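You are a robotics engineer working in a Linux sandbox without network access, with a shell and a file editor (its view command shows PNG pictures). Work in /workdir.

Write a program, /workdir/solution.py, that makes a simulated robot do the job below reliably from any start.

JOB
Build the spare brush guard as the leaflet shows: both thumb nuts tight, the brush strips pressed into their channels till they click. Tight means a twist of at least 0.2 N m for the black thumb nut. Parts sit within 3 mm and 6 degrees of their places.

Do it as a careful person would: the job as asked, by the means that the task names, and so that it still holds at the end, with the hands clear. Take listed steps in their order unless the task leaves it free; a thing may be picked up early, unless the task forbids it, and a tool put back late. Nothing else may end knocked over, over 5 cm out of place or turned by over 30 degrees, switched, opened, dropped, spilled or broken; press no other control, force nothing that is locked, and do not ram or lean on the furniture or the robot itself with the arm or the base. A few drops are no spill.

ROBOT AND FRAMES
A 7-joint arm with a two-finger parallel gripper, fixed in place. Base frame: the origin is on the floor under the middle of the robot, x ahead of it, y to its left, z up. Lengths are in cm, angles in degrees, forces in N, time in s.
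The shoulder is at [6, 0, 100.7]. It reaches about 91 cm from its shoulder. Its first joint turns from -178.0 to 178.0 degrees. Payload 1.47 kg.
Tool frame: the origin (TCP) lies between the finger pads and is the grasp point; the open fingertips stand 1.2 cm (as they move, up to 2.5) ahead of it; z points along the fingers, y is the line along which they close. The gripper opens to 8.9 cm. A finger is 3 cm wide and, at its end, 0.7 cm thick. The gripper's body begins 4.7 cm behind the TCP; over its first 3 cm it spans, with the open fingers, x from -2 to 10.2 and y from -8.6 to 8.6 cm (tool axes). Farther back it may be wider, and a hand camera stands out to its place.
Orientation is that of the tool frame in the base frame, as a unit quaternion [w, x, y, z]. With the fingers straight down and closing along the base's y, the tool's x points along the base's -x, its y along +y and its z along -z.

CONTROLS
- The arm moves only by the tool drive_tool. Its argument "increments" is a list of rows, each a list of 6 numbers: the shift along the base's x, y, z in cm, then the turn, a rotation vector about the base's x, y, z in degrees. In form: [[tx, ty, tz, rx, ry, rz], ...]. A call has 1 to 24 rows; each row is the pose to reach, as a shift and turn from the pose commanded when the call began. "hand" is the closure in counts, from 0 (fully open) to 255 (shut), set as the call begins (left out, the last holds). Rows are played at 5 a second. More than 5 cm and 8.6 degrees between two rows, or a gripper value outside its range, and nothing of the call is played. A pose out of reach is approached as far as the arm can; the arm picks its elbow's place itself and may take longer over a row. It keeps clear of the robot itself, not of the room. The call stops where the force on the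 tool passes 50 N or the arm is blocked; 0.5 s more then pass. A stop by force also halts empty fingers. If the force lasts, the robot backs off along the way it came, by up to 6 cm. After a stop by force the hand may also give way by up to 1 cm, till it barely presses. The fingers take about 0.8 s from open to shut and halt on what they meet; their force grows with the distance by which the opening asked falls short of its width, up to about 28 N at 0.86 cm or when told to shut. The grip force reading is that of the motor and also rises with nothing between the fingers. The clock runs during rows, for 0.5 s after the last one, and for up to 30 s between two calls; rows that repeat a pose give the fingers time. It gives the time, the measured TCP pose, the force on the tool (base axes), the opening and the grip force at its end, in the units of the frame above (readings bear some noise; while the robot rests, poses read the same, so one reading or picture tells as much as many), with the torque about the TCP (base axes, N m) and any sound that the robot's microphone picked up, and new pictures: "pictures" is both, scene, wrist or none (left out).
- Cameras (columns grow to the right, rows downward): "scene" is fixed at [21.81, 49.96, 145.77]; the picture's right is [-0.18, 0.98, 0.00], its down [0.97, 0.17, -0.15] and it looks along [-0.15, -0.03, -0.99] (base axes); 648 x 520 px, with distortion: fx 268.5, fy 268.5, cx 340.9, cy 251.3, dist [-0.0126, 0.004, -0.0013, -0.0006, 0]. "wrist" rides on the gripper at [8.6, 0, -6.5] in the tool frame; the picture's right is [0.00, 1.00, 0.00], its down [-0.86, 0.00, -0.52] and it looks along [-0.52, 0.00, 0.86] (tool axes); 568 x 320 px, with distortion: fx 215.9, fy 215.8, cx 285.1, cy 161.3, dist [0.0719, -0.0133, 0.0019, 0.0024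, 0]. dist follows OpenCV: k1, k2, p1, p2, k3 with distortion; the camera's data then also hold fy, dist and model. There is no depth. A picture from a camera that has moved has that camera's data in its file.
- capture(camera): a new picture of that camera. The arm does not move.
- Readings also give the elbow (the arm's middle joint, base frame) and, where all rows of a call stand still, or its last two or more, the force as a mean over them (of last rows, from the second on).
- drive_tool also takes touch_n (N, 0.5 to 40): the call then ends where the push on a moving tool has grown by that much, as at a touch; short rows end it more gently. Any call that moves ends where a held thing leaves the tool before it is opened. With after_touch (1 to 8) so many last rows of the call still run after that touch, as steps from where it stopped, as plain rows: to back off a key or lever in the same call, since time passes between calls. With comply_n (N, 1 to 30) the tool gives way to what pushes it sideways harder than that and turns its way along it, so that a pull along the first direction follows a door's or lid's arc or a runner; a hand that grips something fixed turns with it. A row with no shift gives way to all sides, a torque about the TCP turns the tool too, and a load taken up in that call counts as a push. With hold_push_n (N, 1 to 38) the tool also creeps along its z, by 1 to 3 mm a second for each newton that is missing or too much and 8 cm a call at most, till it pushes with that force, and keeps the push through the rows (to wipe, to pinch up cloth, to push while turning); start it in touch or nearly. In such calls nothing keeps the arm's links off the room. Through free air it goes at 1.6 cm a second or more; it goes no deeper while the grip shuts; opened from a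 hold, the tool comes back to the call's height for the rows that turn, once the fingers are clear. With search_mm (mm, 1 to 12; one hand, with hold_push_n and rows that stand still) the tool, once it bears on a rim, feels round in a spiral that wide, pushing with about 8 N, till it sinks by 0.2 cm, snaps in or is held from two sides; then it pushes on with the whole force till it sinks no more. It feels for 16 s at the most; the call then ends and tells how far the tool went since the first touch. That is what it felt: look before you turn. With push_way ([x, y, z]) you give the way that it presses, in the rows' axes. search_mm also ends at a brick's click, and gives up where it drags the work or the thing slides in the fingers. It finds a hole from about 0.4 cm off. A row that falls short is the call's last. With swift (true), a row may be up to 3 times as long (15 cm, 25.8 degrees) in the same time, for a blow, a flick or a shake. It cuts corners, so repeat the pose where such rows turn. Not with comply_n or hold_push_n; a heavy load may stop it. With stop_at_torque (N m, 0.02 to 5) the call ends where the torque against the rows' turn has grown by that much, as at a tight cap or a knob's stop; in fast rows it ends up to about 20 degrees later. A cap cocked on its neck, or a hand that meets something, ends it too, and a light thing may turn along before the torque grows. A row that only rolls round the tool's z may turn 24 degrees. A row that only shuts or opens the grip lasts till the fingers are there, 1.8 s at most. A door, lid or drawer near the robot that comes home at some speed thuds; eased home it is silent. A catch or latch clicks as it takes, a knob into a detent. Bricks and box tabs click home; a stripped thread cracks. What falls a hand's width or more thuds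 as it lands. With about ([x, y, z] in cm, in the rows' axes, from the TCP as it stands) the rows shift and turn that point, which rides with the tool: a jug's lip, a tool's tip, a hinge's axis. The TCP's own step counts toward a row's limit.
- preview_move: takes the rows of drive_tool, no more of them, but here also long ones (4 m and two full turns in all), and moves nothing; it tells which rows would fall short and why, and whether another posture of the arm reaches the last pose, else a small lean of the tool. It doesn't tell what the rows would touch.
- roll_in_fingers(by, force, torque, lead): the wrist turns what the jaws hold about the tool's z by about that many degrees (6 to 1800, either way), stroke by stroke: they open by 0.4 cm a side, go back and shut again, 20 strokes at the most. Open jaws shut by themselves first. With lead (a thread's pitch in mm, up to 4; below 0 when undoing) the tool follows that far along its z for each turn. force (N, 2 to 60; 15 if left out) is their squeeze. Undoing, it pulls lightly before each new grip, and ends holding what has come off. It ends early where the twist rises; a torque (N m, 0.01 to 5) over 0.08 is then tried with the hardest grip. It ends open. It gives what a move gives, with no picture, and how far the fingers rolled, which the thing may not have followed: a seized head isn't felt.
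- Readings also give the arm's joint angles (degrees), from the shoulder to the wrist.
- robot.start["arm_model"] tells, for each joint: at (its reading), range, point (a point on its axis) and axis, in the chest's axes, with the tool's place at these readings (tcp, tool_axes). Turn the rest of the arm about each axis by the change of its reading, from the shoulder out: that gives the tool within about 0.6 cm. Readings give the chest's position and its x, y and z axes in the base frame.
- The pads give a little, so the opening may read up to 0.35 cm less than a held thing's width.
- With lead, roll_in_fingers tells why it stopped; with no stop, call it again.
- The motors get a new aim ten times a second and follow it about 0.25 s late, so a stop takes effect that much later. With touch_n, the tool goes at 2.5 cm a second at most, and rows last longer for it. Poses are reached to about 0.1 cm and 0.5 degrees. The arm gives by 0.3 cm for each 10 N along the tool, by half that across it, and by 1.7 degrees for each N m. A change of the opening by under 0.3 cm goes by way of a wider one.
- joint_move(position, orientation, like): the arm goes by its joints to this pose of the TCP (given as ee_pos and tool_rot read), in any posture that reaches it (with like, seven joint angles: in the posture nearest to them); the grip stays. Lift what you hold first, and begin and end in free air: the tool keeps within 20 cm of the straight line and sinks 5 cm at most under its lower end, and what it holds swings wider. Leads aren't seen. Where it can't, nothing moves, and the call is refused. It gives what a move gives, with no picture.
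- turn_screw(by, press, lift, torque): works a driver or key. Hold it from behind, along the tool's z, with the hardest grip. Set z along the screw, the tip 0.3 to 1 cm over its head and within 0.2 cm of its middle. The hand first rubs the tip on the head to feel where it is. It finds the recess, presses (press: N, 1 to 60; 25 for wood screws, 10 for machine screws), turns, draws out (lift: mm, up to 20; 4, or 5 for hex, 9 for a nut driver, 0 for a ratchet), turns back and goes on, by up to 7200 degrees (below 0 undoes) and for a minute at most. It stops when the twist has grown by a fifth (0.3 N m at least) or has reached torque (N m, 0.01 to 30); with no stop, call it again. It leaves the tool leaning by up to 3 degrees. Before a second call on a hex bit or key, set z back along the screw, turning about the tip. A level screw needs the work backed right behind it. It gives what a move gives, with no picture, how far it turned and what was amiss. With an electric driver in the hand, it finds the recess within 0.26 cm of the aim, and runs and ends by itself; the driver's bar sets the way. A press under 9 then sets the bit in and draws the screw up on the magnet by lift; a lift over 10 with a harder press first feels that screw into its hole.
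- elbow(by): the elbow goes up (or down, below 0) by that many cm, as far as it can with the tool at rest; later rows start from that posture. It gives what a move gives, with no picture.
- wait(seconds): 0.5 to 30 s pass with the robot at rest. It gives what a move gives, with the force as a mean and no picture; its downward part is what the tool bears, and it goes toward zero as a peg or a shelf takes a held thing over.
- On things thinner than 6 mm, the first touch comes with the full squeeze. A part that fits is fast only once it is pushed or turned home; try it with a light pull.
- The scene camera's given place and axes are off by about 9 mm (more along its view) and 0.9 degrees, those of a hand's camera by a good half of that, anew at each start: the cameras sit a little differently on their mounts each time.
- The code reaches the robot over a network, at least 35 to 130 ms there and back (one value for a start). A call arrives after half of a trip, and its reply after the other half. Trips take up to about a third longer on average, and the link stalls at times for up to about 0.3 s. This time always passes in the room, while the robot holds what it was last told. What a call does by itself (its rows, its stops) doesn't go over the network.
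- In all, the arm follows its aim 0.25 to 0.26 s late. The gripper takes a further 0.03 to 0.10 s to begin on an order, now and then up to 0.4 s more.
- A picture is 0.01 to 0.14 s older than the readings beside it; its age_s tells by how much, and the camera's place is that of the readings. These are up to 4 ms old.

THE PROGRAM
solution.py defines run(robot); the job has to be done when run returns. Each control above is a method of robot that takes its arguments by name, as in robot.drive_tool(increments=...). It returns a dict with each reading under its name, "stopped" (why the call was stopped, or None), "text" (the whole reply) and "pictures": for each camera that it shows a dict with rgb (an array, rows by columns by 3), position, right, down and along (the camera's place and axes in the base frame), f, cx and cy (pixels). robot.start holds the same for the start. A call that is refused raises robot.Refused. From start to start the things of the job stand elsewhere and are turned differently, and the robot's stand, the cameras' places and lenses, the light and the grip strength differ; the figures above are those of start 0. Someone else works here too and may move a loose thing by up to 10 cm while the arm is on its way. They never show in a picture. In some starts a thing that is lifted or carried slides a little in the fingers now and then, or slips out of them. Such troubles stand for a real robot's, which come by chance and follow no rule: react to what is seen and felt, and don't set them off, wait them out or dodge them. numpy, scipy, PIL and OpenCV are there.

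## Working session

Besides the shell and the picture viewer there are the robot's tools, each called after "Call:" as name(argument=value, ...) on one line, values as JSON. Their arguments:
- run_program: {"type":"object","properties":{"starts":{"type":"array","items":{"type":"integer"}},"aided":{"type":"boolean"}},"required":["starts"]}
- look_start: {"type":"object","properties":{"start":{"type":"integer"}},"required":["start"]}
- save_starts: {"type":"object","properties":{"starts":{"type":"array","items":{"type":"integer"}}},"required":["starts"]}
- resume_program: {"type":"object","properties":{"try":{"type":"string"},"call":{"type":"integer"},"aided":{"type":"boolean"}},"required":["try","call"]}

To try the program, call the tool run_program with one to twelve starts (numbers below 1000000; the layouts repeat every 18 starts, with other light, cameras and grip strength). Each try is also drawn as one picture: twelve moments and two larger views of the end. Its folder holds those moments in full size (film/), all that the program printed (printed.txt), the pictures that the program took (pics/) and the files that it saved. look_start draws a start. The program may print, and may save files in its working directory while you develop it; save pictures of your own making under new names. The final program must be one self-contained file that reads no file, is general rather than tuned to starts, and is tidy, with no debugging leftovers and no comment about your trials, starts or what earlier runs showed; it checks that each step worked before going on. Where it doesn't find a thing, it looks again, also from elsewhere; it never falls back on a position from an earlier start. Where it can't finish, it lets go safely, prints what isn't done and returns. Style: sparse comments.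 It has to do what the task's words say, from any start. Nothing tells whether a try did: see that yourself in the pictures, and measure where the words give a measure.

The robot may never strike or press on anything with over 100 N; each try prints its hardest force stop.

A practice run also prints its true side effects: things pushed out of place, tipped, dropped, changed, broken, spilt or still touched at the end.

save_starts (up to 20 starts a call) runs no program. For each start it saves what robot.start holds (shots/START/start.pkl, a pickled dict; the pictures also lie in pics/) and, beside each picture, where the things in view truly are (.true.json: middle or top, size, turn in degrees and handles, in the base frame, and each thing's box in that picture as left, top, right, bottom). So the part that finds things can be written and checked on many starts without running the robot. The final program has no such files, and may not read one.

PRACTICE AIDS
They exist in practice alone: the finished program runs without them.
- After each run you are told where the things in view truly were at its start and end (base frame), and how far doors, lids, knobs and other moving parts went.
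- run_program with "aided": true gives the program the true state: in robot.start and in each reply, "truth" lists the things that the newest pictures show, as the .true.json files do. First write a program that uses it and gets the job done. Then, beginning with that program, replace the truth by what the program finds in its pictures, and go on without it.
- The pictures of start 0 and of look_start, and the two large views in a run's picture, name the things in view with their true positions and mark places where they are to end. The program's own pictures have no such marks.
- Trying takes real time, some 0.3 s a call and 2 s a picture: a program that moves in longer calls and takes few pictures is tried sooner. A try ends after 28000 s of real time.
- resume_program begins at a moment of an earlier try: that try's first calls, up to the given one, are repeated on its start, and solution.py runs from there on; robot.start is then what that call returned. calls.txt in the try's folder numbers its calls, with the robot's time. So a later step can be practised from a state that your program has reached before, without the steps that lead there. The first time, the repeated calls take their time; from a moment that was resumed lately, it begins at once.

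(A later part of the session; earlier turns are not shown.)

```bash
cd /workdir && cat src/d_vision.py src/e_finding.py
```

```text
# ---------------------------------------------------------------- seeing

# hue and its tolerance, range of saturation, range of brightness relative to the picture
COLOURS = {"red": (3, 13, 0.42, 1, 0.2, 9), "blue": (218, 14, 0.36, 1, 0.25, 9), "yellow": (47, 8, 0.48, 1, 0.6, 9),
           "wood": (33, 8, 0.3, 1, 0.6, 9), "bristle": (41.5, 5.5, 0.36, 1, 0.07, 9),
           "black": (0, 181, 0, 0.42, 0, 0.75)}


def sample(image, pixels, how=cv2.INTER_LINEAR):
    n = pixels.size // 2
    maps = np.zeros((n // 128 + 1, 128, 2), np.float32)
    maps.reshape(-1, 2)[:n] = pixels.reshape(-1, 2)
    values = cv2.remap(image, maps, None, how).reshape(-1, *image.shape[2:])
    return values[:n].reshape(pixels.shape[:-1] + image.shape[2:])


def doubled(ways):
    """Directions with their angle doubled, so that opposite ones are the same."""
    return np.c_[ways[:, 0] ** 2 - ways[:, 1] ** 2, 2 * ways.prod(1)]


def blur(image, sigma):
    return cv2.GaussianBlur(image, (0, 0), sigma)


def gradient_products(image):
    dx, dy = (cv2.Sobel(image, cv2.CV_32F, *order, scale=1 / 8) for order in ((1, 0), (0, 1)))
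    return (dx * dx).mean(2), (dy * dy).mean(2), (dx * dy).mean(2)


def colour_cast(image):
    pixels = image[::4, ::4].reshape(-1, 3) + 1
    greys = pixels[np.argsort(-pixels.min(1))[:len(pixels) // 4]]
    return np.median(greys / greys.mean(1, keepdims=True), 0)


class View:
    """A picture of the wrist camera. All views share mount, which corrects its given place, and casts."""

    def __init__(self, picture, gap, mount, casts):
        self.rgb = np.float32(picture["rgb"])
        self.focal = np.array([picture["f"], picture.get("fy", picture["f"])])
        self.centre = np.array([picture["cx"], picture["cy"]])
        self.distortion = picture.get("dist", np.zeros(5))
        u, _, v = np.linalg.svd(np.c_[picture["right"], picture["down"], picture["along"]])
        self.given = pose(picture["position"])
        self.given[:3, :3] = u @ v
        self.tool = self.given @ inv(CAMERA)
        self.mount, self.gap = mount, gap
        xx, yy, xy = gradient_products(blur(self.rgb, 0.7))
        self.grain = float(np.sqrt(np.median(xx + yy)))
        self.ridges = np.dstack([xx - yy, 2 * xy]) / (xx + yy + 3 + 4 * self.grain ** 2)[..., None]
        casts.append(colour_cast(self.rgb))
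        white = np.median(casts, 0) * np.percentile(self.rgb.max(2), 85)
        self.hsv = cv2.split(cv2.cvtColor(blur(self.rgb, 1.0) / np.float32(white), cv2.COLOR_RGB2HSV))
        self.mask_hand(0.7 if np.allclose(mount, np.eye(4)) else 0.1)

    def mask_hand(self, margin):
        self.clear = np.zeros(self.rgb.shape[:2], np.uint8)
        self.clear[5:-5, 5:-5] = 1
        self.blot(self.clear, self.tool, finger_solids(self.gap)[:-2], margin)

    def blot(self, mask, T, solids, margin):
        for solid in np.add(solids, [0, 0, 0, margin, margin, margin, 0]):
            cv2.fillConvexPoly(mask, cv2.convexHull(np.int32(self.project(apply(T, corners(solid))))), 0)

    @property
    def camera(self):
        return self.given @ self.mount

    def project(self, points):
        camera = self.camera
        local = (points - at(camera)) @ camera[:3, :3]
        flat = local[..., :2] / np.maximum(local[..., 2:], 0.4 * norm(local[..., :2], axis=-1, keepdims=True))
        x, y = flat[..., 0], flat[..., 1]
        k1, k2, p1, p2, k3 = self.distortion
        r = x * x + y * y
        gain = 1 + r * (k1 + r * (k2 + r * k3))
        return self.centre + self.focal * np.stack(
            [x * gain + 2 * p1 * x * y + p2 * (r + 2 * x * x), y * gain + p1 * (r + 2 * y * y) + 2 * p2 * x * y], -1)

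    def shows(self, points, blockers=()):
        eye = at(self.camera)
        seen = sample(self.clear, self.project(points), cv2.INTER_NEAREST) > 0
        for thing in blockers:
            back = inv(thing.pose)
            seen &= ~hidden(apply(back, points), apply(back, eye)[0], thing.kind.solids, -0.03)
        return seen

    def in_line(self, point, radius, things):
        """The things that might hide something near the point."""
        ray = at(self.camera) - point
        return [t for t in things if t.kind not in (LEAFLET, WALL) and norm(
            t.middle - point - ray * np.clip((t.middle - point) @ ray / (ray @ ray), 0, 1)) < radius + t.kind.radius]

    def edges(self, kind, T, blockers=()):
        """The visible edge points of a thing at T, their pixels, normals there, and pixels per shift."""
        eye = apply(inv(T), at(self.camera))[0]
        rays = eye - kind.edges[:, :3]
        one, other = (self.focal[0] * dot(rays, kind.edges[:, i:i + 3]) / dot(rays, rays) for i in (6, 9))
        rows = kind.edges[(one * other < 0) | (np.minimum(one, other) > 3)]
        rows = rows[~hidden(rows[:, :3], eye, kind.solids, -0.06)]
        if len(rows):
            rows = rows[self.shows(apply(T, rows[:, :3]), blockers)]
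        points = apply(T, rows[:, :3])
        pixels = self.project(points[:, None] + 0.01 * np.eye(4, 3, -1))
        slopes = (pixels[:, 1:] - pixels[:, :1]) / 0.01
        along = unit(np.einsum("ni,nij->nj", rotate(T, rows[:, 3:6]), slopes))
        return points, pixels[:, 0], along[:, ::-1] * [-1, 1], slopes

    def evidence(self, kind, T, shifts, blockers=()):
        """For each shift of a thing at T, how much the picture's edges speak for it."""
        points, pixels, normals, slopes = self.edges(kind, T, blockers)
        if not len(points):
            return np.zeros(len(shifts))
        ridges = sample(self.ridges, pixels[:, None] + shifts @ slopes)
        return np.einsum("nsj,nj->s", ridges, doubled(normals)) - 0.3 * len(points)

    def nearest_edges(self, pixels, normals, reach):
        """How far along its normal each pixel is from an edge that runs the same way; nan if there is none."""
        steps = span(reach + 1.5, 0.5)
        line = pixels[:, None] + normals[:, None] * steps[:, None]
        along = 0.9 * (normals[:, ::-1] * [-1, 1])[:, None]
        left, right = (sample(self.rgb, line + side * along, cv2.INTER_CUBIC) for side in (-1, 1))
        profile = (left + right) / 2
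        across = norm(profile[:, 3:] - profile[:, :-3], axis=2) / 2.6
        skew = norm((left - right)[:, 2:-3] + (left - right)[:, 3:-2], axis=2) / 6.2
        before, peak, after = across[:, :-2], across[:, 1:-1], across[:, 2:]
        places = steps[2:-3] + 0.25 + 0.25 * (before - after) / np.minimum(before - 2 * peak + after, -1e-6)
        valid = (peak >= before) & (peak > after) & (peak > 1.2 + 2 * self.grain) & (peak > 1.5 * skew)
        best = (valid * np.sqrt(peak) / (1 + (places / reach) ** 2)).argmax(1)[:, None]
        return np.take_along_axis(np.where(valid, places, np.nan), best, 1)[:, 0]

    def gleam(self, poses):
        """For each pose of a lying sleeve, how well the picture shows the bright streak along it."""
        eyes = apply(inv(poses), at(self.camera))[:, 0]
        streaks = heading(unit(eyes[:, :2]) + unit(poses[:, 2, :2]))
        angle, along = grid((-50, -30, -12, 0, 12, 30, 50), (-1.15, -0.85, -0.5, 0, 0.5, 0.85, 1.15)).T
        pattern = np.exp(-abs(angle) / 35) * (abs(along) < 1)
        points = apply(poses @ spin(streaks), np.c_[0.9 * spin(angle)[:, :2, 0], 1 + along])
        seen = sample(self.rgb, self.project(points)).min(-1)
        return seen @ (pattern - pattern.mean()) / (len(pattern) * pattern.std() * (seen.std(1) + 1))

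    def colour(self, name):
        hue, saturation, value = self.hsv
        middle, width, palest, fullest, darkest, brightest = COLOURS[name]
        return np.float32((abs(wrap(hue - middle)) < width) & (palest <= saturation) & (saturation <= fullest)
                          & (darkest <= value) & (value <= brightest))

    def roundness(self, points):
        """How much the picture looks like the outline of a small lump round each point."""
        rays = unit(points - at(self.camera))
        across = unit(np.cross(rays, self.camera[:3, 1]))
        centres = self.project(points)
        axes = np.stack([self.project(points + a) - centres for a in (across, np.cross(rays, across))], 1)
        ridges, total = blur(self.ridges, 1.0), 0
        for way in circle(1, sides=12):
            arms = way @ axes
            total += np.max([dot(sample(ridges, centres + r * arms), doubled(unit(arms))) for r in (0.9, 1.1, 1.3)], 0)
        return total / 12


def freedom(level=0.0, height=0.0, tilt=0.0, yaw=0.0):
    """How far a thing may be from its estimate: columns of shifts and turns along the base's axes."""
    return np.diag([level, level, height, tilt, tilt, yaw]).astype(float)


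def fit(things, views, freedoms, others=(), reaches=(3, 2, 1.5, 1.5), calibrate=False):
    """Moves the things, and perhaps the camera's mount, till their edges match the pictures.

    Gives for each thing the share of its visible edge points that match, and their number."""
    n = 6 * len(things)
    moved = np.zeros(n + 6)
    blockers = [[v.in_line(t.middle, t.kind.radius, [o for o in others if o is not t]) for v in views] for t in things]
    for reach in reaches:
        rows, misses, owners, counts = [np.zeros((0, n + 6))], [[]], [[]], np.zeros(len(things))
        for (i, thing), (k, view) in itertools.product(enumerate(things), enumerate(views)):
            points, pixels, normals, slopes = view.edges(thing.kind, thing.pose, blockers[i][k])
            if not len(points):
                continue
            miss = view.nearest_edges(pixels, normals, reach)
            pull = np.einsum("nij,nj->ni", slopes, normals)
            row = np.zeros((len(points), n + 6))
            row[:, 6 * i:6 * i + 6] = np.c_[pull, np.radians(np.cross(points - at(thing.pose), pull))] @ freedoms[i]
            if calibrate:
                axes = view.camera[:3, :3]
                row[:, n:] = -np.c_[pull @ axes, np.radians(np.cross(points - at(view.camera), pull)) @ axes]
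            found = np.isfinite(miss)
            rows.append(row[found])
            misses.append(miss[found])
            owners.append(np.full(found.sum(), i))
            counts[i] += len(points)
        rows, misses, owners = np.vstack(rows), np.concatenate(misses), np.concatenate(owners)
        step = np.zeros(n + 6)
        for scale in (1, 0.5, 0.3, 0.3):
            weighted = rows.T / (1 + ((misses - rows @ step) / (scale * reach)) ** 2)
            step = np.linalg.solve(weighted @ rows + np.eye(n + 6), weighted @ misses - moved)
        moved += step
        for i, thing in enumerate(things):
            thing.pose = nudged(thing.pose, *np.split(freedoms[i] @ step[6 * i:6 * i + 6], 2))
        if calibrate:
            views[0].mount[:] = views[0].mount @ pose(*np.split(step[n:], 2))
    hits = np.bincount(owners[abs(misses - rows @ step) < 0.9].astype(int), minlength=len(things))
    return hits / np.maximum(counts, 1), counts
# ---------------------------------------------------------------- finding things

NARROW, WIDE = (3, 2, 1.5, 1.5), (8, 6, 4, 3, 2, 1.5)


def patches(kind, views, things=()):
    """Places where the pictures show the kind's colour, those of the right size first."""
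    axis = np.arange(-25, 100, 0.3)
    found = []
    for view, rest in itertools.product(views, kind.rests):
        points = grid(axis, axis, [TABLE + apply(rest, kind.mark)[0, 2]]).reshape(len(axis), -1, 3)
        mask = view.colour(kind.colour) * view.clear
        for strip in [t for t in things if t.kind in STRIPS]:
            view.blot(mask, strip.pose, strip.kind.solids, 0.3)
        _, _, stats, centres = cv2.connectedComponentsWithStats(np.uint8(sample(mask, view.project(points)) > 0.5))
        found += zip(abs(np.log(0.09 * stats[1:, 4] / kind.mark_area)), axis[0] + 0.3 * centres[1:, ::-1])
    return thinned([place for misfit, place in sorted(found, key=lambda f: f[0]) if misfit < 1.3], 0.8 + kind.radius / 8)


def lumps(views, things, area):
    """Places where something small and roundish may lie, the likeliest first."""
    low, high = area.min(0), area.max(0)
    points = grid(np.arange(low[0], high[0], 0.3), np.arange(low[1], high[1], 0.3), [0])
    points[:, 2] = Relief(things, 0).ground().height(points) + 1
    points = points[(points[:, 2] < TABLE + 5.8) & (beyond(area, points) < 0)]
    total, weight = np.zeros((2, len(points)))
    for view in views:
        seen = view.shows(points, [t for t in things if t.kind in STRIPS])
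        total[seen] += view.roundness(points[seen])
        weight += seen
    return thinned(points[np.argsort(-total / (weight + 0.7))[:1500], :2], 1.4)


def thinned(places, apart):
    kept = []
    for place in places:
        if not kept or norm(kept - place, axis=1).min() > apart:
            kept.append(place)
    return kept


def best_views(views, point, things, number):
    useful = [v for v in views if v.shows(point + grid((-0.7, 0.7), (-0.7, 0.7), [0.5]), v.in_line(point, 1, things)).any()]
    return sorted(useful, key=lambda v: norm(at(v.camera) - point))[:number]


def colour_share(thing, views, things):
    colour, points = thing.kind.swatch
    points, others = apply(thing.pose, points), [t for t in things if t is not thing]
    seen = [v.project(points[v.shows(points, v.in_line(points.mean(0), 5, others))]) for v in views]
    return sum(sample(v.colour(colour), pixels).sum() for v, pixels in zip(views, seen)) / (sum(map(len, seen)) + 2)


def match_gleam(sleeve, views, things):
    """A lying sleeve has a faint outline, so it is fitted by the streak of light on it."""
    others = [t for t in things if t is not sleeve]
    ends = apply(sleeve.pose, [(0, 0, 0.2), (0, 0, 1.8)]) + 0.8 * UP
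    views = [v for v in views if v.shows(ends, v.in_line(sleeve.middle, 1.5, others)).all()]
    if not views:
        return 0.0
    for shifts, turns in ((span(0.8, 0.2), span(90, 15)), (span(0.2, 0.05), span(9, 3))):
        moves = grid(shifts, shifts, turns)
        poses = pose(sleeve.middle + moves * (1 - UP), moves * UP) @ pose(-sleeve.middle) @ sleeve.pose
        scores = np.mean([view.gleam(poses) for view in views], 0)
        sleeve.pose = poses[scores.argmax()]
    return scores.max() ** 3


def likeness(thing, views, things, leeway, reaches=NARROW):
    """Fits the thing to the pictures and tells how well they show it, from 0 to 1."""
    if thing.kind is SLEEVE and abs(thing.pose[2, 2]) < 0.5:
        return match_gleam(thing, views, things)
    (share,), (count,) = fit([thing], views, [leeway], things, reaches)
    if thing.kind.swatch:
        share *= min(1, colour_share(thing, views, things) / 0.85)
    return share * count / (count + 3)


def perched(thing, views, things):
    """The best fit of a thing that may rest tilted on others, and its likeness less a doubt."""
    reaches = NARROW * 2 if thing.kind.round else (14, 11) + WIDE + NARROW
    guesses = [Thing(thing.kind, raised(thing.pose, lift)) for lift in np.arange(0.3, 1 + thing.kind.radius / 5, 0.8)]
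    scores = [likeness(guess, views, things, freedom(0.5, 0.5, 10, 8), reaches) for guess in guesses]
    return guesses[np.argmax(scores)], max(scores) - 0.08


def recognise(kinds, place, ground, views, things):
    """The thing that best explains what the pictures show at a place, its likeness and the weight of evidence."""
    views = best_views(views, np.r_[place, ground + kinds[0].mark[2]], things, 4)
    found = []
    for kind in kinds:
        reach = span(min(0.6 + kind.radius / 5, 3.5), 0.15 if kind.round else 0.25)
        shifts = grid(reach, reach, [0])
        blockers = [v.in_line(np.r_[place, ground + 1], kind.radius, things) for v in views]
        for rest in kind.rests:
            guesses, upright = [], kind.round and abs(rest[2, 2]) > 0.99
            for yaw in np.arange(0, 360, 360 if upright else np.clip(40 / kind.radius, 3, 22.5)):
                T = spin(yaw) @ rest
                T = pose(np.r_[place - apply(T, kind.mark)[0, :2], ground]) @ T
                score = sum((v.evidence(kind, T, shifts, b) for v, b in zip(views, blockers)), np.zeros(len(shifts)))
                guesses.append((score.max(), Thing(kind, pose(shifts[score.argmax()]) @ T)))
            for weight, thing in sorted(guesses, key=lambda guess: -guess[0])[:2 if kind.round else 4]:
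                score = likeness(thing, views, things, freedom(0.5, yaw=8), NARROW if kind.round else WIDE)
                found.append((thing, score, weight))
    found.sort(key=lambda f: -f[1])
    if kinds[0].loose and len(views) > 1 and 0.25 < found[0][1] < 0.85:
        found += [(*perched(thing, views, things), weight) for thing, _, weight in found[:3]]
    return max(found, key=lambda f: f[1])


def in_pockets(board):
    return [Thing(kind, board.pose @ pose((*pocket[2:], 0.6))) for kind, pocket in zip(STRIPS, POCKETS)]


def turned_right(board, views, things):
    """The board is nearly square; the strips in its pockets tell which way round it lies."""
    def merit(guess):
        outline = likeness(guess, views, things, freedom(0.5, yaw=2), WIDE)
        return outline + sum(colour_share(strip, views, things) for strip in in_pockets(guess))
    return max((Thing(BOARD, board.pose @ spin(angle)) for angle in (0, 90, 180, 270)), key=merit)
```

```bash
cd /workdir && cat src/f_arm.py src/g_bench.py src/h_scout.py
```

```text
# ---------------------------------------------------------------- moving

class Arm:
    """The robot's controls, in terms of poses."""

    def __init__(self, robot):
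        self.robot = robot
        self.clicks = 0
        self.read(robot.start)
        self.aim = self.tool

    def read(self, reply):
        w, x, y, z = reply["tool_rot"]
        self.reply = reply
        self.tool = pose(reply["ee_pos"], Rotation.from_quat([x, y, z, w]).as_rotvec(degrees=True))
        self.gap = reply["finger_gap"]
        self.joints = reply["joint angles"]
        self.clicks += any(sound in str(reply.get("heard")) for sound in ("snap", "click"))

    def drive(self, poses, gap=None, picture=False, **options):
        """Plays the poses as rows and tells why they were stopped, or None."""
        poses = np.reshape(poses, (-1, 4, 4))
        if gap is not None:
            options["hand"] = int(np.clip(round(255 * (1 - gap / 8.89)), 0, 255))
        for first in range(0, len(poses), 24):
            part = poses[first:first + 24]
            rows = np.c_[at(part) - at(self.aim), turn_of(part @ inv(self.aim))]
            if picture and first + 24 >= len(poses):
                options["pictures"] = "wrist"
            try:
                self.read(self.robot.drive_tool(increments=np.round(rows, 4).tolist(), **options))
            except self.robot.Refused as refusal:
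                raise Trouble(f"a move was refused: {refusal}") from refusal
            stopped = self.reply["stopped"] or ("out of reach" if "out of reach" in self.reply["text"] else None)
            yielded = "hold_push_n" in options or "comply_n" in options
            self.aim = self.tool if stopped or yielded else part[-1]
            if stopped:
                return stopped
        return None

    def line(self, goal, step, start=None, turn=8.0):
        """Evenly spaced poses up to the goal."""
        start = self.aim if start is None else start
        shift, rotation = at(goal) - at(start), turn_of(goal @ inv(start))
        n = max(1, int(np.ceil(max(norm(shift) / step, norm(rotation) / turn) - 1e-6)))
        share = np.arange(1, n + 1)[:, None] / n
        return nudged(start, share * shift, share * rotation)

    def rise(self, height, step=1.0, **options):
        return self.drive(self.line(raised(self.aim, height), step), **options)

    def roll(self, angle, step, **options):
        angles = np.linspace(0, angle, int(abs(angle) / step) + 2)[1:]
        return self.drive(self.aim @ spin(angles), **options)

    def descend(self, goal, gap=None):
        """Comes down to the goal from straight above it; tells what stopped it, or None."""
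        above = raised(goal, 2.0)
        return self.drive(np.vstack([self.line(above, 0.5), self.line(goal, 0.3, above)]), gap, touch_n=4)

    def feel_in(self, push):
        """Feels for the hole under the held part and pushes it in; the closing touch takes the load off."""
        if not self.drive([self.aim] * 3, hold_push_n=push, search_mm=4, push_way=[0, 0, -1]):
            self.rise(-0.5, 0.1, touch_n=2)

    def follow(self, path, step, **options):
        """Follows a path given in coordinates, gently at both ends."""
        moves = np.diff(path, axis=0)
        effort = np.maximum(norm(moves[:, :3], axis=1) / step, (norm(moves[:, 3:5], axis=1) + abs(moves[:, 5])) / 8.4)
        clock = np.r_[0, np.cumsum(effort + 1e-9)]
        pace = np.r_[0.5, np.ones(max(0, int(np.ceil(clock[-1] - 1.3)))), 0.55, 0.2, 0.05]
        times = np.cumsum(pace) / pace.sum() * clock[-1] if clock[-1] > 0.05 else clock[-1:]
        return self.drive(from_coords(np.stack([np.interp(times, clock, c) for c in path.T], 1)), **options)

    def forward(self, joints):
        """The tool's pose for rows of joint angles."""
        model, chest = self.robot.start["arm_model"], self.robot.start["chest position"]
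        T = pose(chest)
        for point, axis, angle in zip(model["point"], model["axis"], (joints - np.array(model["at"])).T):
            T = T @ pose(point, np.outer(angle, axis)) @ pose(np.negative(point))
        end = pose(model["tcp"])
        end[:3, :3] = np.transpose(model["tool_axes"])
        return T @ end

    def joints_for(self, goal):
        """Joint angles that reach the goal with the elbow up."""
        out = heading(at(goal) - SHOULDER)
        rest = np.array([out, 15, 0, 115, 0, 50, out - to_coords(goal)[5]])
        freedom = np.array([1, 1, 0.1, 1, 0.5, 1, 1])
        joints = rest.copy()
        for _ in range(30):
            T = self.forward(joints + np.vstack([np.zeros(7), np.diag(freedom)]))
            jacobian = np.c_[at(T[1:]) - at(T[0]), turn_of(T[1:] @ inv(T[0]))].T
            error = np.r_[at(goal) - at(T[0]), turn_of(goal @ inv(T[0]))]
            pull = 0.3 * (rest - joints) / freedom
            step = pull + np.linalg.pinv(jacobian) @ (error - jacobian @ pull)
            joints += freedom * step / max(1, abs(step).max() / 20)
        return joints

    def swing(self, goal, joints):
        x, y, z, w = Rotation.from_matrix(goal[:3, :3]).as_quat().tolist()
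        try:
            self.read(self.robot.joint_move(position=at(goal).tolist(), orientation=[w, x, y, z], like=joints.tolist()))
        except self.robot.Refused:
            return
        self.aim = self.tool if self.reply["stopped"] else goal
# ---------------------------------------------------------------- the bench: what lies where, and ways through it

Plan = collections.namedtuple("Plan", "cost part tool grip width stop")
DETOURS = np.vstack([(0, 0), circle(6, sides=8), circle(13, sides=8)])


def skewed(part):
    """Poses into which the closing fingers can tip or turn a part, each with its cost."""
    upright = abs(part.pose[2, 2]) > 0.99
    if part.kind in STRIPS and upright:
        return [(3.5, part.pose @ pose(turn=(angle, 0, 0))) for angle in (-7, 7)]
    if part.kind.round and not upright:
        return [(25, pose(part.middle, angle * UP) @ pose(-part.middle) @ part.pose) for angle in (-12, 12)]
    return []


class Bench:
    def __init__(self, robot):
        self.arm = Arm(robot)
        self.mount, self.casts = np.eye(4), []
        self.things = []
        self.held, self.in_hand, self.width = None, None, 0.0
        self.area = None

    def all(self, kind):
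        return [t for t in self.things if t.kind is kind]

    def relief(self, margin, without=None):
        return Relief([t for t in self.things if t is not without and t is not self.held], margin)

    def reliefs(self, without):
        return [self.relief(margin, without) for margin in (0.15, 0.45, 0.9, 1.6)]

    def snapshot(self):
        return View(self.arm.reply["pictures"]["wrist"], self.arm.gap, self.mount, self.casts)

    def route(self, goal, points, margin):
        a, b = to_coords(self.arm.aim), to_coords(goal)
        twist = a[5] - heading(a[:3] - SHOULDER)
        if abs(twist) > 120 and twist * self.arm.joints[6] > 0:
            a[5] -= 360 * np.sign(twist)
        if norm(b[:2] - a[:2]) < 0.3 and norm(b[3:] - a[3:]) < 2:
            return np.array([a, b])
        options, direct = [], 1.1 * norm((b - a)[:3] * [1, 1, 1.5]) + 12
        reliefs = {penalty: self.relief(share * margin) for penalty, share in ((0, 1), (12, 0.5), (30, 0.15))}
        nooks = self.relief(3), Relief(self.all(LEAFLET), 7)
        for (penalty, relief), bulge in itertools.product(reliefs.items(), DETOURS):
            if any(cost < direct + penalty for cost, _ in options):
                break
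            length = norm(b[:2] - a[:2]) + 2 * norm(bulge)
            t = np.linspace(0, 1, 3 + int(max(length / 1.2, norm(b[3:] - a[3:]) / 5)))[:, None]
            path = a + t * (b - a)
            path[:, :2] += 4 * t * (1 - t) * bulge
            tools = from_coords(path)
            lift = margin + np.maximum(relief.overlap(apply(tools, points)), relief.overlap(posture(tools)[1]))
            need = path[:, 2] + lift
            need[[0, -1]] = np.maximum(need[[0, -1]], (a[2], b[2]))
            if not self.held:
                need = np.maximum(path[:, 2], np.minimum(np.maximum.accumulate(need), np.maximum.accumulate(need[::-1])[::-1]))
            apart = np.maximum(abs(np.subtract.outer(range(len(t)), range(len(t)))) - 2, 0)
            path[:, 2] = (need - apart).max(1)
            path = np.vstack([a, path, b])
            steps = norm(np.diff(path[:, :3], axis=0) * [1, 1, 1.5], axis=1)
            cost = steps.sum() + np.minimum(posture(from_coords(path))[0], 300).mean() * 3
            if self.held:
                # A load is kept low, and away from the table's edge and from nooks where a fall would lose it.
                load = apply(from_coords(path[1:]) @ self.in_hand, self.held.kind.middle)[:, 0]
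                cost += steps @ (np.maximum(load[:, 2] - TABLE - 3, 0) / 3 + np.maximum(beyond(self.area, load) + 3, 0)
                                 + np.minimum(nooks[0].height(load) - TABLE, 6) / 4 + 4 * (nooks[1].height(load) > TABLE))
            options.append((cost + penalty, path))
        return min(options, key=lambda option: option[0])[1]

    def outline(self, gap=None):
        """Points on the hand, while it goes to this opening, and on what it holds."""
        gap = gap or self.arm.gap
        points = hand_points(max(self.arm.gap, gap), min(self.arm.gap, gap))
        return np.vstack([points, apply(self.in_hand, self.held.kind.skin)]) if self.held else points

    def swing_over(self, goal, points):
        """Goes by the joints to a place over the goal, which also puts the elbow back up."""
        arm, relief = self.arm, self.relief(2.5)
        share = np.linspace(0, 1, 25)[:, None]
        ends = [arm.aim, goal]
        lifts = np.array([max(0.0, relief.overlap(apply(T, points)) + 2.6) for T in ends])
        for _ in range(4):
            start, end = raised(np.array(ends), lifts)
            if not np.isfinite(posture(end[None])[0][0]):
                return
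            if lifts[0] > 0.3:
                if arm.drive(arm.line(start, 3.0)):
                    return
                ends[0], lifts[0] = start, 0
            joints = arm.joints_for(end)
            overlap = relief.overlap(apply(arm.forward(arm.joints + share * (joints - arm.joints)), points)) + 2.0
            if overlap.max() <= 0:
                return arm.swing(end, joints)
            worst = share[overlap.argmax(), 0]
            lifts += min(overlap.max() + 1, 6) * np.minimum([2 - 2 * worst, 2 * worst], 1)

    def travel(self, goal, gap=None, picture=True):
        arm, points = self.arm, self.outline(gap)
        far = norm(at(goal)[:2] - at(arm.aim)[:2]) > 5 or norm(turn_of(goal @ inv(arm.aim))) > 25
        if far and not self.held:
            self.swing_over(goal, points)
        lift = self.relief(0.5).overlap(apply(arm.aim, points)) + 0.5
        if gap and abs(gap - arm.gap) > 0.2 and lift > 0:
            arm.rise(min(lift, 12), 2.0)
        for _ in range(2):
            path = self.route(goal, points, 1.1 if self.held else 2.0)
            stopped = arm.follow(path, 2.0 if self.held else 4.0, gap=gap, picture=picture)
            if not stopped:
                return self.snapshot() if picture else None
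            if stopped != "out of reach":
                break
            self.swing_over(goal, points)
        raise Trouble(f"the arm was stopped on its way: {stopped}")

    def look(self, target, distance, twist=None, tilt=10.0):
        """Looks at the target from above; twist is where the camera should stand, 0 being the far side."""
        target = np.asarray(target, float)
        out = heading(target - SHOULDER)
        if twist is None:
            twist = to_coords(self.arm.aim)[5] - out
        twists, tilts, further = grid(np.arange(-150, 151, 10), tilt + span(30, 10), (0, 4, 9)).T
        tools = spin(out + twists) @ DOWN @ pose(turn=np.outer(20 - tilts, (0, 1, 0)))
        sight = np.array([-np.sin(np.radians(20)), 0, np.cos(np.radians(20))])
        ahead = at(CAMERA) + np.outer(distance + further, sight)
        tools = pose(target - rotate(tools, ahead[:, None])[:, 0]) @ tools
        strain, limbs = posture(tools)
        cost = strain / 2 + abs(twists - twist) / 25 + abs(tilts - tilt) / 10 + further / 3
        gap = None if self.held else 8.9
        points, relief = self.outline(gap), self.relief(2.5)
        for i in np.argsort(cost)[:np.isfinite(cost).sum()]:
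            hand = np.vstack([apply(tools[i], points), limbs[i]])
            if relief.overlap(hand) < -2.6 and hand[:, 2].min() > TABLE + 9:
                return self.travel(tools[i], gap)
        raise Trouble("there is no room to look")

    def free_spots(self, part):
        """Level, roomy places to put a part down, the best first."""
        low, high, radius = self.area.min(0), self.area.max(0), part.kind.radius
        places = grid(np.arange(low[0], high[0]), np.arange(low[1], high[1]))
        ground = self.relief(0, part).height(places[:, None] + circle(radius + 0.5)).min(1)
        rises = [self.relief(radius + margin, part).height(places) - ground for margin in (1, 3, 7, 12)]
        cost = (np.minimum(rises, 8).T @ (50, 2, 0.5, 0.3) + abs(norm(places - SHOULDER[:2], axis=1) - 52) / 5
                + norm(places - part.middle[:2], axis=1) / 7 + np.maximum(beyond(self.area, places) + 5, 0) ** 2 / 3)
        order = np.argsort(cost)[:150]
        return thinned(np.c_[places, ground][order], 5)[:3]

    def plan(self, part, goal, thorough=True):
        """How to take a part to its goal; where no one grip serves, by way of a stop to grip it anew."""
        kind, reliefs = part.kind, self.reliefs(part)
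        chosen = kind.grip_costs < (np.inf if thorough else 4)
        grips, widths = kind.grips[chosen], kind.widths[chosen]

        def ease(T):
            cost, tools, lift = holds(kind, T, reliefs, grips, widths)
            take = np.where(lift > 0, np.inf, cost) + kind.grip_costs[chosen]
            put = np.where(lift > (0.65 if kind.round else 0.15), np.inf, cost + 8 * lift)
            return take, put.min(0), tools

        skews = [(0, part.pose)] + (skewed(part) if thorough else [])
        takes, _, tools = zip(*(ease(T) for _, T in skews))
        take, tools = np.vstack([t + cost for t, (cost, _) in zip(takes, skews)]), np.vstack(tools)
        stops, onward = [None], ease(goal)[1][None]
        for spot in self.free_spots(part) if thorough else ():
            if (take + onward.min(0)).min() < (25 if len(stops) == 1 else 90):
                break
            out = heading(spot - SHOULDER)
            rests = [pose(spot) @ spin(out + yaw) @ rest for rest in kind.rests[:3]
                     for yaw in ((0,) if kind.round and abs(rest[2, 2]) > 0.99 else range(0, 360, 60))]
            takes, puts = np.array([(t.min(0), p + 15) for t, p, _ in map(ease, rests)]).swapaxes(0, 1)
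            via = onward
            for _ in range(3):
                via = np.vstack([onward, puts + (takes + via.min(0)).min(1, keepdims=True)])
            stops, onward = stops + rests, via
        cost = take + onward.min(0)
        best = np.unravel_index(cost.argmin(), cost.shape)
        return Plan(cost[best], part, tools[best], grips[best[1]], widths[best[1]], stops[onward[:, best[1]].argmin()])
# ---------------------------------------------------------------- keeping track of the things

class Scout(Bench):
    def missing(self, kind):
        return kind.number - len(self.all(kind))

    def add(self, thing, score):
        loose = thing.kind.loose
        if score < (0.52 if loose else 0.45) or loose and any(t.kind.loose and thing.clashes(t) for t in self.things):
            return
        self.things.append(thing)
        if thing.kind is LEAFLET:
            self.things.append(Thing(WALL, thing.pose))
        points = apply(thing.pose, thing.kind.hull)
        self.area = hull_of(points if self.area is None else np.vstack([self.area, points[:, :2]]))

    def add_best(self, found, views):
        for thing, score, weight in sorted(found, key=lambda f: -f[2]):
            if weight > 0 and self.missing(thing.kind):
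                self.add(turned_right(thing, views, self.things) if thing.kind is BOARD else thing, score)

    def discover(self, views, kinds=KINDS):
        """Adds what the pictures show of the missing things."""
        for kind in kinds:
            for strip in [strip for board in self.all(BOARD) for strip in in_pockets(board)]:
                if strip.kind is kind and self.missing(kind):
                    self.add(strip, likeness(strip, views, self.things, freedom(), [1.5]))
            if kind.colour and self.missing(kind):
                ground = self.relief(0).ground()
                places = [p for p in patches(kind, views, self.things) if ground.height(p) < TABLE + 5
                          and norm(p - SHOULDER[:2]) < 95 and (self.area is None or beyond(self.area, p) < 35)]
                found = [recognise([kind], p, ground.height(p), views, self.things) for p in places[:5]]
                self.add_best(found, views)
        small = [kind for kind in kinds if kind.round and self.missing(kind)]
        if small:
            ground = self.relief(0).ground()
            places = lumps(views, self.things, hull_of((self.area[:, None] + circle(13)).reshape(-1, 2)))
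            places = [p for p in places if all(norm(t.middle[:2] - p) > 1.6 for t in self.things if t.kind.round)]
            found = [recognise([SLEEVE, NUT], p, ground.height(p), views, self.things) for p in places[:14]]
            self.add_best(found, views)

    def overview(self, headings):
        if abs(heading(at(self.arm.tool) - SHOULDER) - headings[-1]) < np.ptp(headings) / 2:
            headings = headings[::-1]
        return [self.travel(pose(SHOULDER) @ spin(h) @ pose((45, 0, 11)) @ DOWN @ pose(turn=(0, 37, 0)), 8.9)
                for h in headings]

    def survey(self):
        """Finds the things, and the camera's true mount from pictures of the foot plate."""
        for headings in ((20, 45, 70), (5, 30, 55, 80), (-10, 15, 40, 65, 90)):
            self.things, self.area, self.mount[:] = [], None, np.eye(4)
            views = self.overview(headings)
            for view in np.roll(views, -(len(views) // 2)):
                self.discover([view], [LEAFLET, PLATE])
            if self.missing(LEAFLET) or self.missing(PLATE):
                continue
            plate = self.all(PLATE)[0]
            close = [self.look(at(plate.pose) + UP, 21, *way) for way in ((40, -20), (115, 20), (-20, 5), (-115, 20))]
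            views += close
            fit([plate], views, [freedom(2, 0.05, 0, 5)], self.things, (12, 9, 6, 4, 3, 2, 1.5, 1.5), calibrate=True)
            if min(likeness(plate, [view], self.things, freedom(), [1.5]) for view in close) > 0.6:
                break
        else:
            raise Trouble("the foot plate and the leaflet were not found")
        leaflet = self.all(LEAFLET)[0]
        likeness(leaflet, views, self.things, freedom(1, yaw=3), WIDE)
        self.all(WALL)[0].pose = leaflet.pose
        self.discover(views, [BOARD, CARRIER, PAN])
        for board in self.all(BOARD):
            views += [self.look(apply(board.pose, place)[0], 26, *way)
                      for place, *way in (((-5, -7, 0), -20, -10), ((10, 0, 0), -70, 10), ((0, 13, 0), -40, 0))]
            likeness(board, views, self.things, freedom(0.5, yaw=2))
        self.discover(views)

    def still_there(self, thing, views):
        """Brings the thing's pose up to date if the pictures show it about where it was."""
        before = thing.pose
        if thing.kind in STRIPS and any(norm(at(strip.pose) - at(before)) < 0.5
                                        for board in self.all(BOARD) for strip in in_pockets(board)):
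            return colour_share(thing, views, self.things) > 0.5
        leeway = freedom(0.5, yaw=0 if thing.kind.round and abs(before[2, 2]) > 0.99 else 4)
        tries = []
        for reaches, doubt in (((3, 2, 1.5, 1.5), 0), (WIDE, 0.03)):
            tries.append((likeness(thing, views, self.things, leeway, reaches) - doubt, thing.pose))
            thing.pose = before
        score, best = max(tries, key=lambda t: t[0])
        if score > 0.48:
            thing.pose = best
        return score > 0.48

    def locate_guard(self, views):
        """Brings the foot plate and all that is built on it up to date; tells whether it was seen."""
        guard = self.all(PLATE) + [t for t in self.things if t.seat]
        top = next((t for t in guard if t.kind is CARRIER), guard[0])
        before = top.pose
        if not self.still_there(top, views):
            others = [t for t in self.things if t not in guard]
            found = [recognise([top.kind], p, before[2, 3], views, others) for p in patches(top.kind, views)[:3]]
            found = [(weight, thing.pose) for thing, score, weight in found if score > 0.5 and weight > 15]
            if not found:
                return False
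            top.pose = max(found, key=lambda f: f[0])[1]
        for thing in guard:
            if thing is not top:
                thing.pose = top.pose @ inv(before) @ thing.pose
        return True

    def find_guard(self, views):
        """As locate_guard, but looks from higher up where these pictures do not show it."""
        place = at(self.all(PLATE)[0].pose)
        if not (self.locate_guard(views) or self.locate_guard([self.look(place, 32, twist) for twist in (None, 0)])):
            raise Trouble("the foot plate is not where it was")

    def rescan(self, place):
        """Looks at a place from three sides, forgets what has gone from there and adds what is new."""
        views = [self.look((*place[:2], TABLE + 1), 28, *way) for way in ((-70, 10), (0, -15), (70, 10))]
        self.locate_guard(views)
        for thing in [t for t in self.things if (t.kind.loose or t.kind is BOARD) and not t.seat]:
            near = best_views(views, thing.middle, [t for t in self.things if t is not thing], 3)
            if near and norm(thing.middle[:2] - place[:2]) < 15 and not self.still_there(thing, near):
                self.things.remove(thing)
        self.discover(views)

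    def search(self, kind):
        """Looks over the whole table, nearest places first, till one more of the kind is found."""
        low, high = self.area.min(0), self.area.max(0)
        places = grid(np.arange(low[0], high[0], 2), np.arange(low[1], high[1], 2))
        places = places[beyond(self.area, places) < -3]
        lacking = self.missing(kind)
        for place in thinned(places[np.argsort(norm(places - at(self.arm.tool)[:2], axis=1))], 17):
            self.rescan(place)
            if self.missing(kind) < lacking:
                return
        raise Trouble(f"a {kind.name} was not found")
```

```bash
cd /workdir && cat src/i_builder.py src/j_job.py; cat dev/recorder.py dev/ed.py
```

```text
# ---------------------------------------------------------------- handling parts

class Handler(Scout):
    def goal(self, seat):
        return raised(self.all(PLATE)[0].pose @ seat.pose, seat.loose)

    def choose(self, parts, seat):
        for thorough in (False, True):
            plan = min((self.plan(part, self.goal(seat), thorough) for part in parts), key=lambda p: p.cost)
            if plan.cost < 9:
                break
        if not np.isfinite(plan.cost):
            raise Trouble(f"there is no way to grip the {seat.kind.name}")
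        return plan

    def holding(self):
        return -0.4 < self.arm.gap - self.width < 0.35

    def check_grip(self):
        if not self.holding():
            raise Trouble(f"the {self.held.kind.name} is not in the fingers")

    def pick(self, plan, seat):
        arm, part = self.arm, plan.part
        for _ in range(3):
            before, opening = part.pose, min(plan.width + 2.5, 8.9)
            rise = np.clip(self.relief(0.3).overlap(apply(plan.tool, hand_points(opening, 0))) + 1.5, 4, 12)
            if not self.still_there(part, [self.travel(raised(plan.tool, rise), opening)]):
                raise Trouble(f"the {part.kind.name} is not where it was")
            if abs(apply(part.pose, part.kind.hull) - apply(before, part.kind.hull)).max() < 0.3:
                break
            plan = self.choose([part], seat)
        else:
            raise Trouble(f"the {part.kind.name} does not lie still")
        tool = part.pose @ inv(before) @ plan.tool
        if arm.descend(tool, plan.width + 1.0):
            arm.rise(2.0)
            raise Trouble(f"the fingers met something beside the {part.kind.name}")
        arm.drive(arm.aim, 0)
        self.held, self.width = part, plan.width
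        self.in_hand = pose(at(inv(arm.tool) @ tool) * [1, 0, 1]) @ inv(plan.grip)
        self.check_grip()
        arm.rise(1.2, 0.6)
        self.check_grip()
        return plan

    def see_in_hand(self, view):
        """Measures how the held part has slid or swung between the pads; a strip, seen end on, does not show that."""
        self.check_grip()
        part, (x, y, z) = self.held, view.tool[:3, :3].T
        part.pose = view.tool @ self.in_hand
        lever = at(part.pose) - at(view.tool) - z * (fingertip(self.width) - 0.5)
        loose = 0.0 if part.kind.round else 1.0
        shifts = [np.r_[way, 0, 0, 0] for way in (0.03 * x, 0.05 * y, 0.3 * UP)]
        turns = [np.r_[np.cross(np.radians(way), lever), way] for way in (2 * loose * x, 2 * y, loose * z)]
        leeway = np.transpose(shifts + turns)
        if part.kind not in STRIPS and likeness(part, [view], self.things, leeway, (6, 4, 3, 2, 1.5)) > 0.5:
            self.in_hand = inv(view.tool) @ part.pose
        part.pose = view.tool @ self.in_hand

    def tool_for(self, *targets):
        """The easiest target for the held part, the tool's pose there, and how far above it the fingers have to stop."""
        reliefs = self.reliefs(self.held)
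        ways = [holds(self.held.kind, T, reliefs, inv(self.in_hand)[None], [self.width]) for T in targets]
        cost, tools, lift = (np.concatenate(a)[:, 0] for a in zip(*ways))
        cost = cost + np.where(lift > 0.9, np.inf, 8 * lift) + norm(turn_of(tools @ inv(self.arm.aim)), axis=1) / 60
        best = cost.argmin()
        if not np.isfinite(cost[best]):
            raise Trouble(f"there is no room to put the {self.held.kind.name} down")
        return tools[best] @ self.in_hand, tools[best], lift[best]

    def let_go(self, T, seat=None):
        part, self.held = self.held, None
        part.pose, part.seat = T, seat
        self.arm.drive(self.arm.aim, max(self.width, self.arm.gap) + 1.0)
        self.arm.rise(np.ptp(part.heights) + 1.2)

    def put_down(self, *targets):
        slack = 3.0 if self.held.kind in STRIPS else 1.2
        target, tool, lift = self.tool_for(*targets)
        self.see_in_hand(self.travel(raised(tool, lift + slack)))
        target, tool, lift = self.tool_for(target)
        self.travel(raised(tool, lift + slack), picture=False)
        self.arm.rise(-slack - 0.1, 0.15, touch_n=2.5)
        self.let_go(target)

    def set_aside(self):
        """Puts the held part on a free spot, the right way up if the grip allows."""
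        part = self.held
        part.pose = self.arm.tool @ self.in_hand
        spots = [pose(spot) @ spin(yaw) for spot in self.free_spots(part) for yaw in range(0, 360, 45)]
        for rest in part.kind.rests:
            try:
                target = self.tool_for(*(spots @ rest))[0]
            except Trouble:
                continue
            return self.put_down(target)
        raise Trouble(f"there is no room to put the {part.kind.name} down")

    def line_up(self, seat):
        """Brings the held part over its seat; gives the tool's pose for the seat and the lift that the fingers need."""
        target, tool, _ = self.tool_for(self.goal(seat))
        way_round = inv(self.goal(seat)) @ target
        for _ in range(4):
            view = self.travel(raised(tool, seat.entry - seat.loose + 1.3))
            self.see_in_hand(view)
            self.find_guard([view])
            before, tool = tool, self.goal(seat) @ way_round @ inv(self.in_hand)
            if (norm(at(tool) - at(before)) < 0.6 and norm(turn_of(tool @ inv(before))) < 4
                    and norm(at(self.arm.tool) - at(view.tool)) < 1):
                points = hand_points(self.width + 1.0, self.width)
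                return tool, np.clip(self.relief(0.15).overlap(apply(tool, points)) + 0.1, 0, 1)
            target, tool, _ = self.tool_for(self.goal(seat))
            way_round = inv(self.goal(seat)) @ target
        raise Trouble(f"the {seat.kind.name} could not be lined up")

    def press(self, height):
        """Goes down to this height as far as light pushes take the tool; tells by how much it falls short."""
        arm, before = self.arm, np.inf
        while 0.15 < (short := at(arm.tool)[2] - height) < before - 0.12:
            before = short
            arm.rise(-short - 0.15, 0.15, touch_n=3.5)
            self.check_grip()
        return short

    def insert(self, seat):
        """Tells whether the held part went home: a strip by its click, the others by their depth."""
        arm = self.arm
        tool, lift = self.line_up(seat)
        above, bottom, clicks = arm.aim, at(tool)[2] + lift, arm.clicks
        arm.drive(arm.line(raised(tool, max(seat.entry - seat.loose, lift) + 0.4), 0.3), touch_n=3)
        short = self.press(bottom)
        if seat.kind in STRIPS:
            for push in (25, 36):
                if arm.clicks > clicks or not arm.feel_in(push):
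                    break
            home = arm.clicks > clicks
        else:
            if short > 0.25:
                arm.feel_in(8)
                short = self.press(bottom)
            home = short < 0.3
        if not home:
            self.check_grip()
            arm.rise(at(above)[2] - at(arm.tool)[2], 0.4, touch_n=15)
        return home

    def room_to_turn(self, nut):
        """The tool's pose on the nut where the longest free stroke begins, and the angle of that stroke."""
        centre = at(self.goal(nut.seat)) + UP * (1.05 - nut.seat.loose + fingertip(KNURL))
        tools = pose(centre) @ spin(heading(centre - SHOULDER) + span(140, 5)) @ DOWN
        strain, limbs = posture(tools)
        points = hand_points(KNURL + 0.9, KNURL)
        clear = np.isfinite(strain) & (self.relief(0.1, nut).overlap(apply(tools, points)) < 0)
        for high in (limbs, apply(tools, points[points[:, 2] < 0])):
            clear &= self.relief(0.6, nut).overlap(high) < 0
        free = np.flatnonzero(clear)
        stroke = max(np.split(free, np.flatnonzero(np.diff(free) > 1) + 1), key=len)
        if len(stroke) < 6:
            raise Trouble("there is no room to turn the thumb nut")
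        return tools[stroke[-1]], 5.0 * np.ptp(stroke)

    def stroke(self, nut, start, sweep):
        """Grips the nut, turns it, lets go and turns back; tells whether the twist stopped it at the thread's end."""
        arm = self.arm
        arm.drive(start, 0)
        if abs(arm.gap - KNURL) > 0.35:
            arm.drive(start, KNURL + 0.9)
            raise Trouble("the thumb nut is not between the fingers")
        # The twist that ends a stroke has a margin, which is given up if the pads slip before it is reached.
        twist = TIGHT + (0.06 if nut.turned < THREAD + 450 else 0.02)
        stopped = arm.roll(sweep, 23 if nut.turned + sweep < THREAD - 200 else 12, stop_at_torque=twist)
        turned = (heading((inv(start) @ arm.aim)[:3, 0]) + 30) % 360 - 30
        nut.turned += turned
        arm.drive(arm.aim, KNURL + 0.9)
        if arm.roll(-turned, 23) or (stopped and "torque" not in stopped):
            raise Trouble("the hand met something while it turned the thumb nut")
        return bool(stopped) and nut.turned > THREAD - 450

    def tighten(self, nut):
        """Turns the nut down; tells whether it has twice stood the full twist."""
        stops = 0
        for _ in range(4):
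            start, sweep = self.room_to_turn(nut)
            before = at(self.goal(nut.seat))
            self.find_guard([self.travel(raised(start, 3.5), KNURL + 0.9)])
            start = nudged(start, at(self.goal(nut.seat)) - before)
            if norm(at(raised(start, 3.5)) - at(self.arm.tool)) > 0.8:
                continue
            try:
                if self.arm.descend(start):
                    raise Trouble("the fingers met something beside the thumb nut")
                for _ in range(int(np.ceil(1350 / sweep))):
                    stops += self.stroke(nut, start, sweep)
                    if stops == 2:
                        return True
            finally:
                self.arm.rise(3.5)
        return False
# ---------------------------------------------------------------- the job

class Builder(Handler):
    def __init__(self, robot):
        super().__init__(robot)
        self.done, self.doubts = [], []

    def sits(self, part):
        """Measures from two sides, and in doubt from two more, whether the part sits in its place."""
        views = []
        for ways in (((-50, 25), (50, 25)), ((110, 30), (0, -10))):
            views += [self.look(at(self.goal(part.seat)) + UP, 20, *way) for way in ways]
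            self.find_guard(views)
            part.pose = wanted = self.all(PLATE)[0].pose @ part.seat.pose
            score = likeness(part, views, self.things, freedom(0.2, 0.3, 2, 0 if part.kind.round else 2), (5, 3, 2, 1.5))
            off = part.middle - apply(wanted, part.kind.middle)[0]
            turned = norm(turn_of(part.pose @ inv(wanted)))
            part.pose = wanted
            if score > 0.45 and max(norm(off[:2]), abs(off[2])) < 0.3 and turned < 6:
                return True
        return False

    def finish(self, part):
        seat, fast = part.seat, part.kind in STRIPS
        if part.kind is NUT:
            fast = self.tighten(part)
        if not self.sits(part):
            if not fast:
                part.seat, part.turned = None, 0.0
                raise Trouble(f"the {part.kind.name} does not sit in its place")
            self.doubts.append(f"a {part.kind.name} is fast, but was not seen to sit in its place")
        elif part.kind is NUT and not fast:
            self.doubts.append("a thumb nut is turned down, but the pads slipped before it was felt to be tight")
        self.done.append(seat)

    def fill(self, seat):
        """Takes the next step toward filling the seat."""
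        part = next((t for t in self.things if t.seat is seat), self.held)
        loose = [t for t in self.all(seat.kind) if not t.seat]
        if self.held:
            if any(self.insert(seat) for _ in range(1 if part.kind in STRIPS else 2)):
                return self.let_go(self.goal(seat), seat)
            self.set_aside()
            if part.kind in STRIPS:
                self.things.remove(part)
            raise Trouble(f"the {part.kind.name} did not go home")
        if part:
            self.finish(part)
        elif loose:
            plan = self.pick(self.choose(loose, seat), seat)
            if plan.stop is not None:
                self.put_down(plan.stop)
        else:
            self.search(seat.kind)

    def recover(self, regrip):
        part = self.held
        if part and not self.holding():
            self.let_go(self.arm.tool @ self.in_hand)
            self.things.remove(part)
        elif part and regrip:
            self.set_aside()
        self.rescan(at(self.arm.tool))

    def build(self):
        self.survey()
        for seat in SEATS:
            failures, upset = 0, False
            while seat not in self.done:
                try:
                    if upset:
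                        self.recover(regrip=failures % 2 == 0)
                    upset = False
                    self.fill(seat)
                except Trouble:
                    failures, upset = failures + 1, not upset or bool(self.held)
                    if failures > PATIENCE:
                        raise

    def leave(self):
        """Puts down what is held and takes the hand clear of everything."""
        try:
            if self.held and self.holding():
                self.set_aside()
        except Trouble:
            self.arm.rise(TABLE - at(self.arm.tool)[2], 0.4, touch_n=3)
        if self.held:
            self.let_go(self.arm.tool @ self.in_hand)
        self.arm.rise(max(1.0, TABLE + 24 - at(self.arm.tool)[2]), 2.0)


def run(robot):
    builder = Builder(robot)
    try:
        builder.build()
    except Trouble as trouble:
        left = [seat.kind.name for seat in SEATS if seat not in builder.done]
        print(f"Stopped, because {trouble}. Not done: {', '.join(left)}.")
    builder.leave()
    for doubt in builder.doubts:
        print(f"Not sure: {doubt}.")
    if len(builder.done) == len(SEATS) and not builder.doubts:
        print("The brush guard is built.")
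import pickle as _pk, time as _time
np.set_printoptions(precision=2, suppress=True, linewidth=170)
_ALL = KINDS + (WALL,)
class Recorder:
    def __init__(s, robot):
        s.r = robot; s.start = robot.start; s.Refused = robot.Refused; s.log = []
        s.keep('start', {}, robot.start)
    def keep(s, name, kw, o):
        o = dict(o); o['note'] = None
        o['pictures'] = {k: v for k, v in o['pictures'].items() if k == 'wrist'}
        s.log.append((name, kw, o))
    def __getattr__(s, name):
        def call(**kw):
            o = getattr(s.r, name)(**kw); s.keep(name, kw, o); return o
        return call
def _fmt(a):
    return f'{a:.2f}' if isinstance(a, (float, np.floating)) else str(a)
class Traced(Builder):
    states = []
    def note(s, *a):
        line = f"{len(s.arm.robot.log) - 1} t{s.arm.reply['time']:.0f} " + ' '.join(map(_fmt, a))
        open('notes.txt', 'a').write(line + '\n')
        if a[0] == 'TROUBLE': print(line.replace('TROUBLE the ', '').replace('arm was stopped on its way: stopped in', '')[:70])
    def state(s, tag):
        s.states.append(dict(tag=tag, call=len(s.arm.robot.log) - 1, mount=s.mount.copy(), area=s.area, aim=s.arm.aim, in_hand=s.in_hand, width=s.width,
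            held=s.things.index(s.held) if s.held else None, done=[SEATS.index(d) for d in s.done],
            things=[(_ALL.index(t.kind), t.pose, SEATS.index(t.seat) if t.seat else None) for t in s.things]))
    def restore(s, st):
        s.mount[:] = st['mount']; s.area = st['area']; s.arm.aim = st['aim']; s.in_hand = st['in_hand']; s.width = st.get('width', 0); s.done = [SEATS[i] for i in st['done']]; s.things = []
        for k, T, seat in st['things']:
            s.things.append(Thing(_ALL[k], T)); s.things[-1].seat = None if seat is None else SEATS[seat]
        s.held = None if st['held'] is None else s.things[st['held']]
    def snapshot(s):
        s.state('view'); return super().snapshot()
    def fill(s, seat):
        s.state('fill'); s.note('fill', SEATS.index(seat))
        try: return super().fill(seat)
        except Trouble as e: s.note('TROUBLE', e); raise
    def recover(s, regrip):
        try: return super().recover(regrip)
        except Trouble as e: s.note('TROUBLE', '(recover)', e); raise
    def sits(s, part):
        global likeness
        orig = likeness
        def spy(t, *a):
            m, T = t.middle, t.pose; q = orig(t, *a)
            if t is part and a[2][2, 2]: s.note('inspect', t.kind.name, q, t.middle - m, norm(turn_of(t.pose @ inv(T))))
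            return q
        likeness = spy
        try: return super().sits(part)
        finally: likeness = orig
    def add(s, t, q):
        n = len(s.things); super().add(t, q)
        if len(s.things) > n and s.arm.reply['time'] > 50: s.note('found', t.kind.name, q, t.middle, t.pose[:3, 2])
    def choose(s, parts, seat):
        p = super().choose(parts, seat)
        s.note('plan', p.part.kind.name, p.cost, to_coords(p.tool), 'stop', None if p.stop is None else (at(p.stop), p.stop[:3, 2])); return p
    def see_in_hand(s, view):
        a = s.in_hand; super().see_in_hand(view); m = s.held.kind.middle
        s.note(' in hand', (apply(s.in_hand, m) - apply(a, m))[0], turn_of(s.in_hand @ inv(a)), fit([s.held], [view], [freedom()], s.things, [1.5]))
    def still_there(s, t, views):
        a = t.middle; r = super().still_there(t, views)
        q, n = fit([t], views, [freedom()], s.things, [1.5]); s.note(' there', t.kind.name, r, (t.middle - a)[:2], q[0], int(n[0])); return r
RESUME = None
_run = run
def run(robot):
    global Builder
    r = Recorder(robot); t0 = _time.time()
    if RESUME: r.start = {**RESUME['start'], **r.start}
    b = Traced(r); Builder = lambda robot: b
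    if RESUME: b.restore(RESUME); b.survey = lambda: None
    try: _run(r)
    finally:
        _pk.dump(r.log, open('log.pkl', 'wb')); _pk.dump(b.states, open('states.pkl', 'wb'))
        print('real', round(_time.time() - t0), 'cpu', round(_time.process_time()))
def sub(f,*pairs):
    f='/workdir/'+(f if '/' in f else [g for g in __import__('glob').glob('src/'+f+'_*',root_dir='/workdir')][0]); s=open(f).read()
    for a,b in zip(pairs[::2],pairs[1::2]):
        if isinstance(a,tuple):
            i=s.index(a[0]); j=s.index(a[1],i) if a[1] else len(s); s=s[:i]+b+s[j:]
        else:
            assert s.count(a)==1,(s.count(a),a); s=s.replace(a,b)
    open(f,'w').write(s)
```

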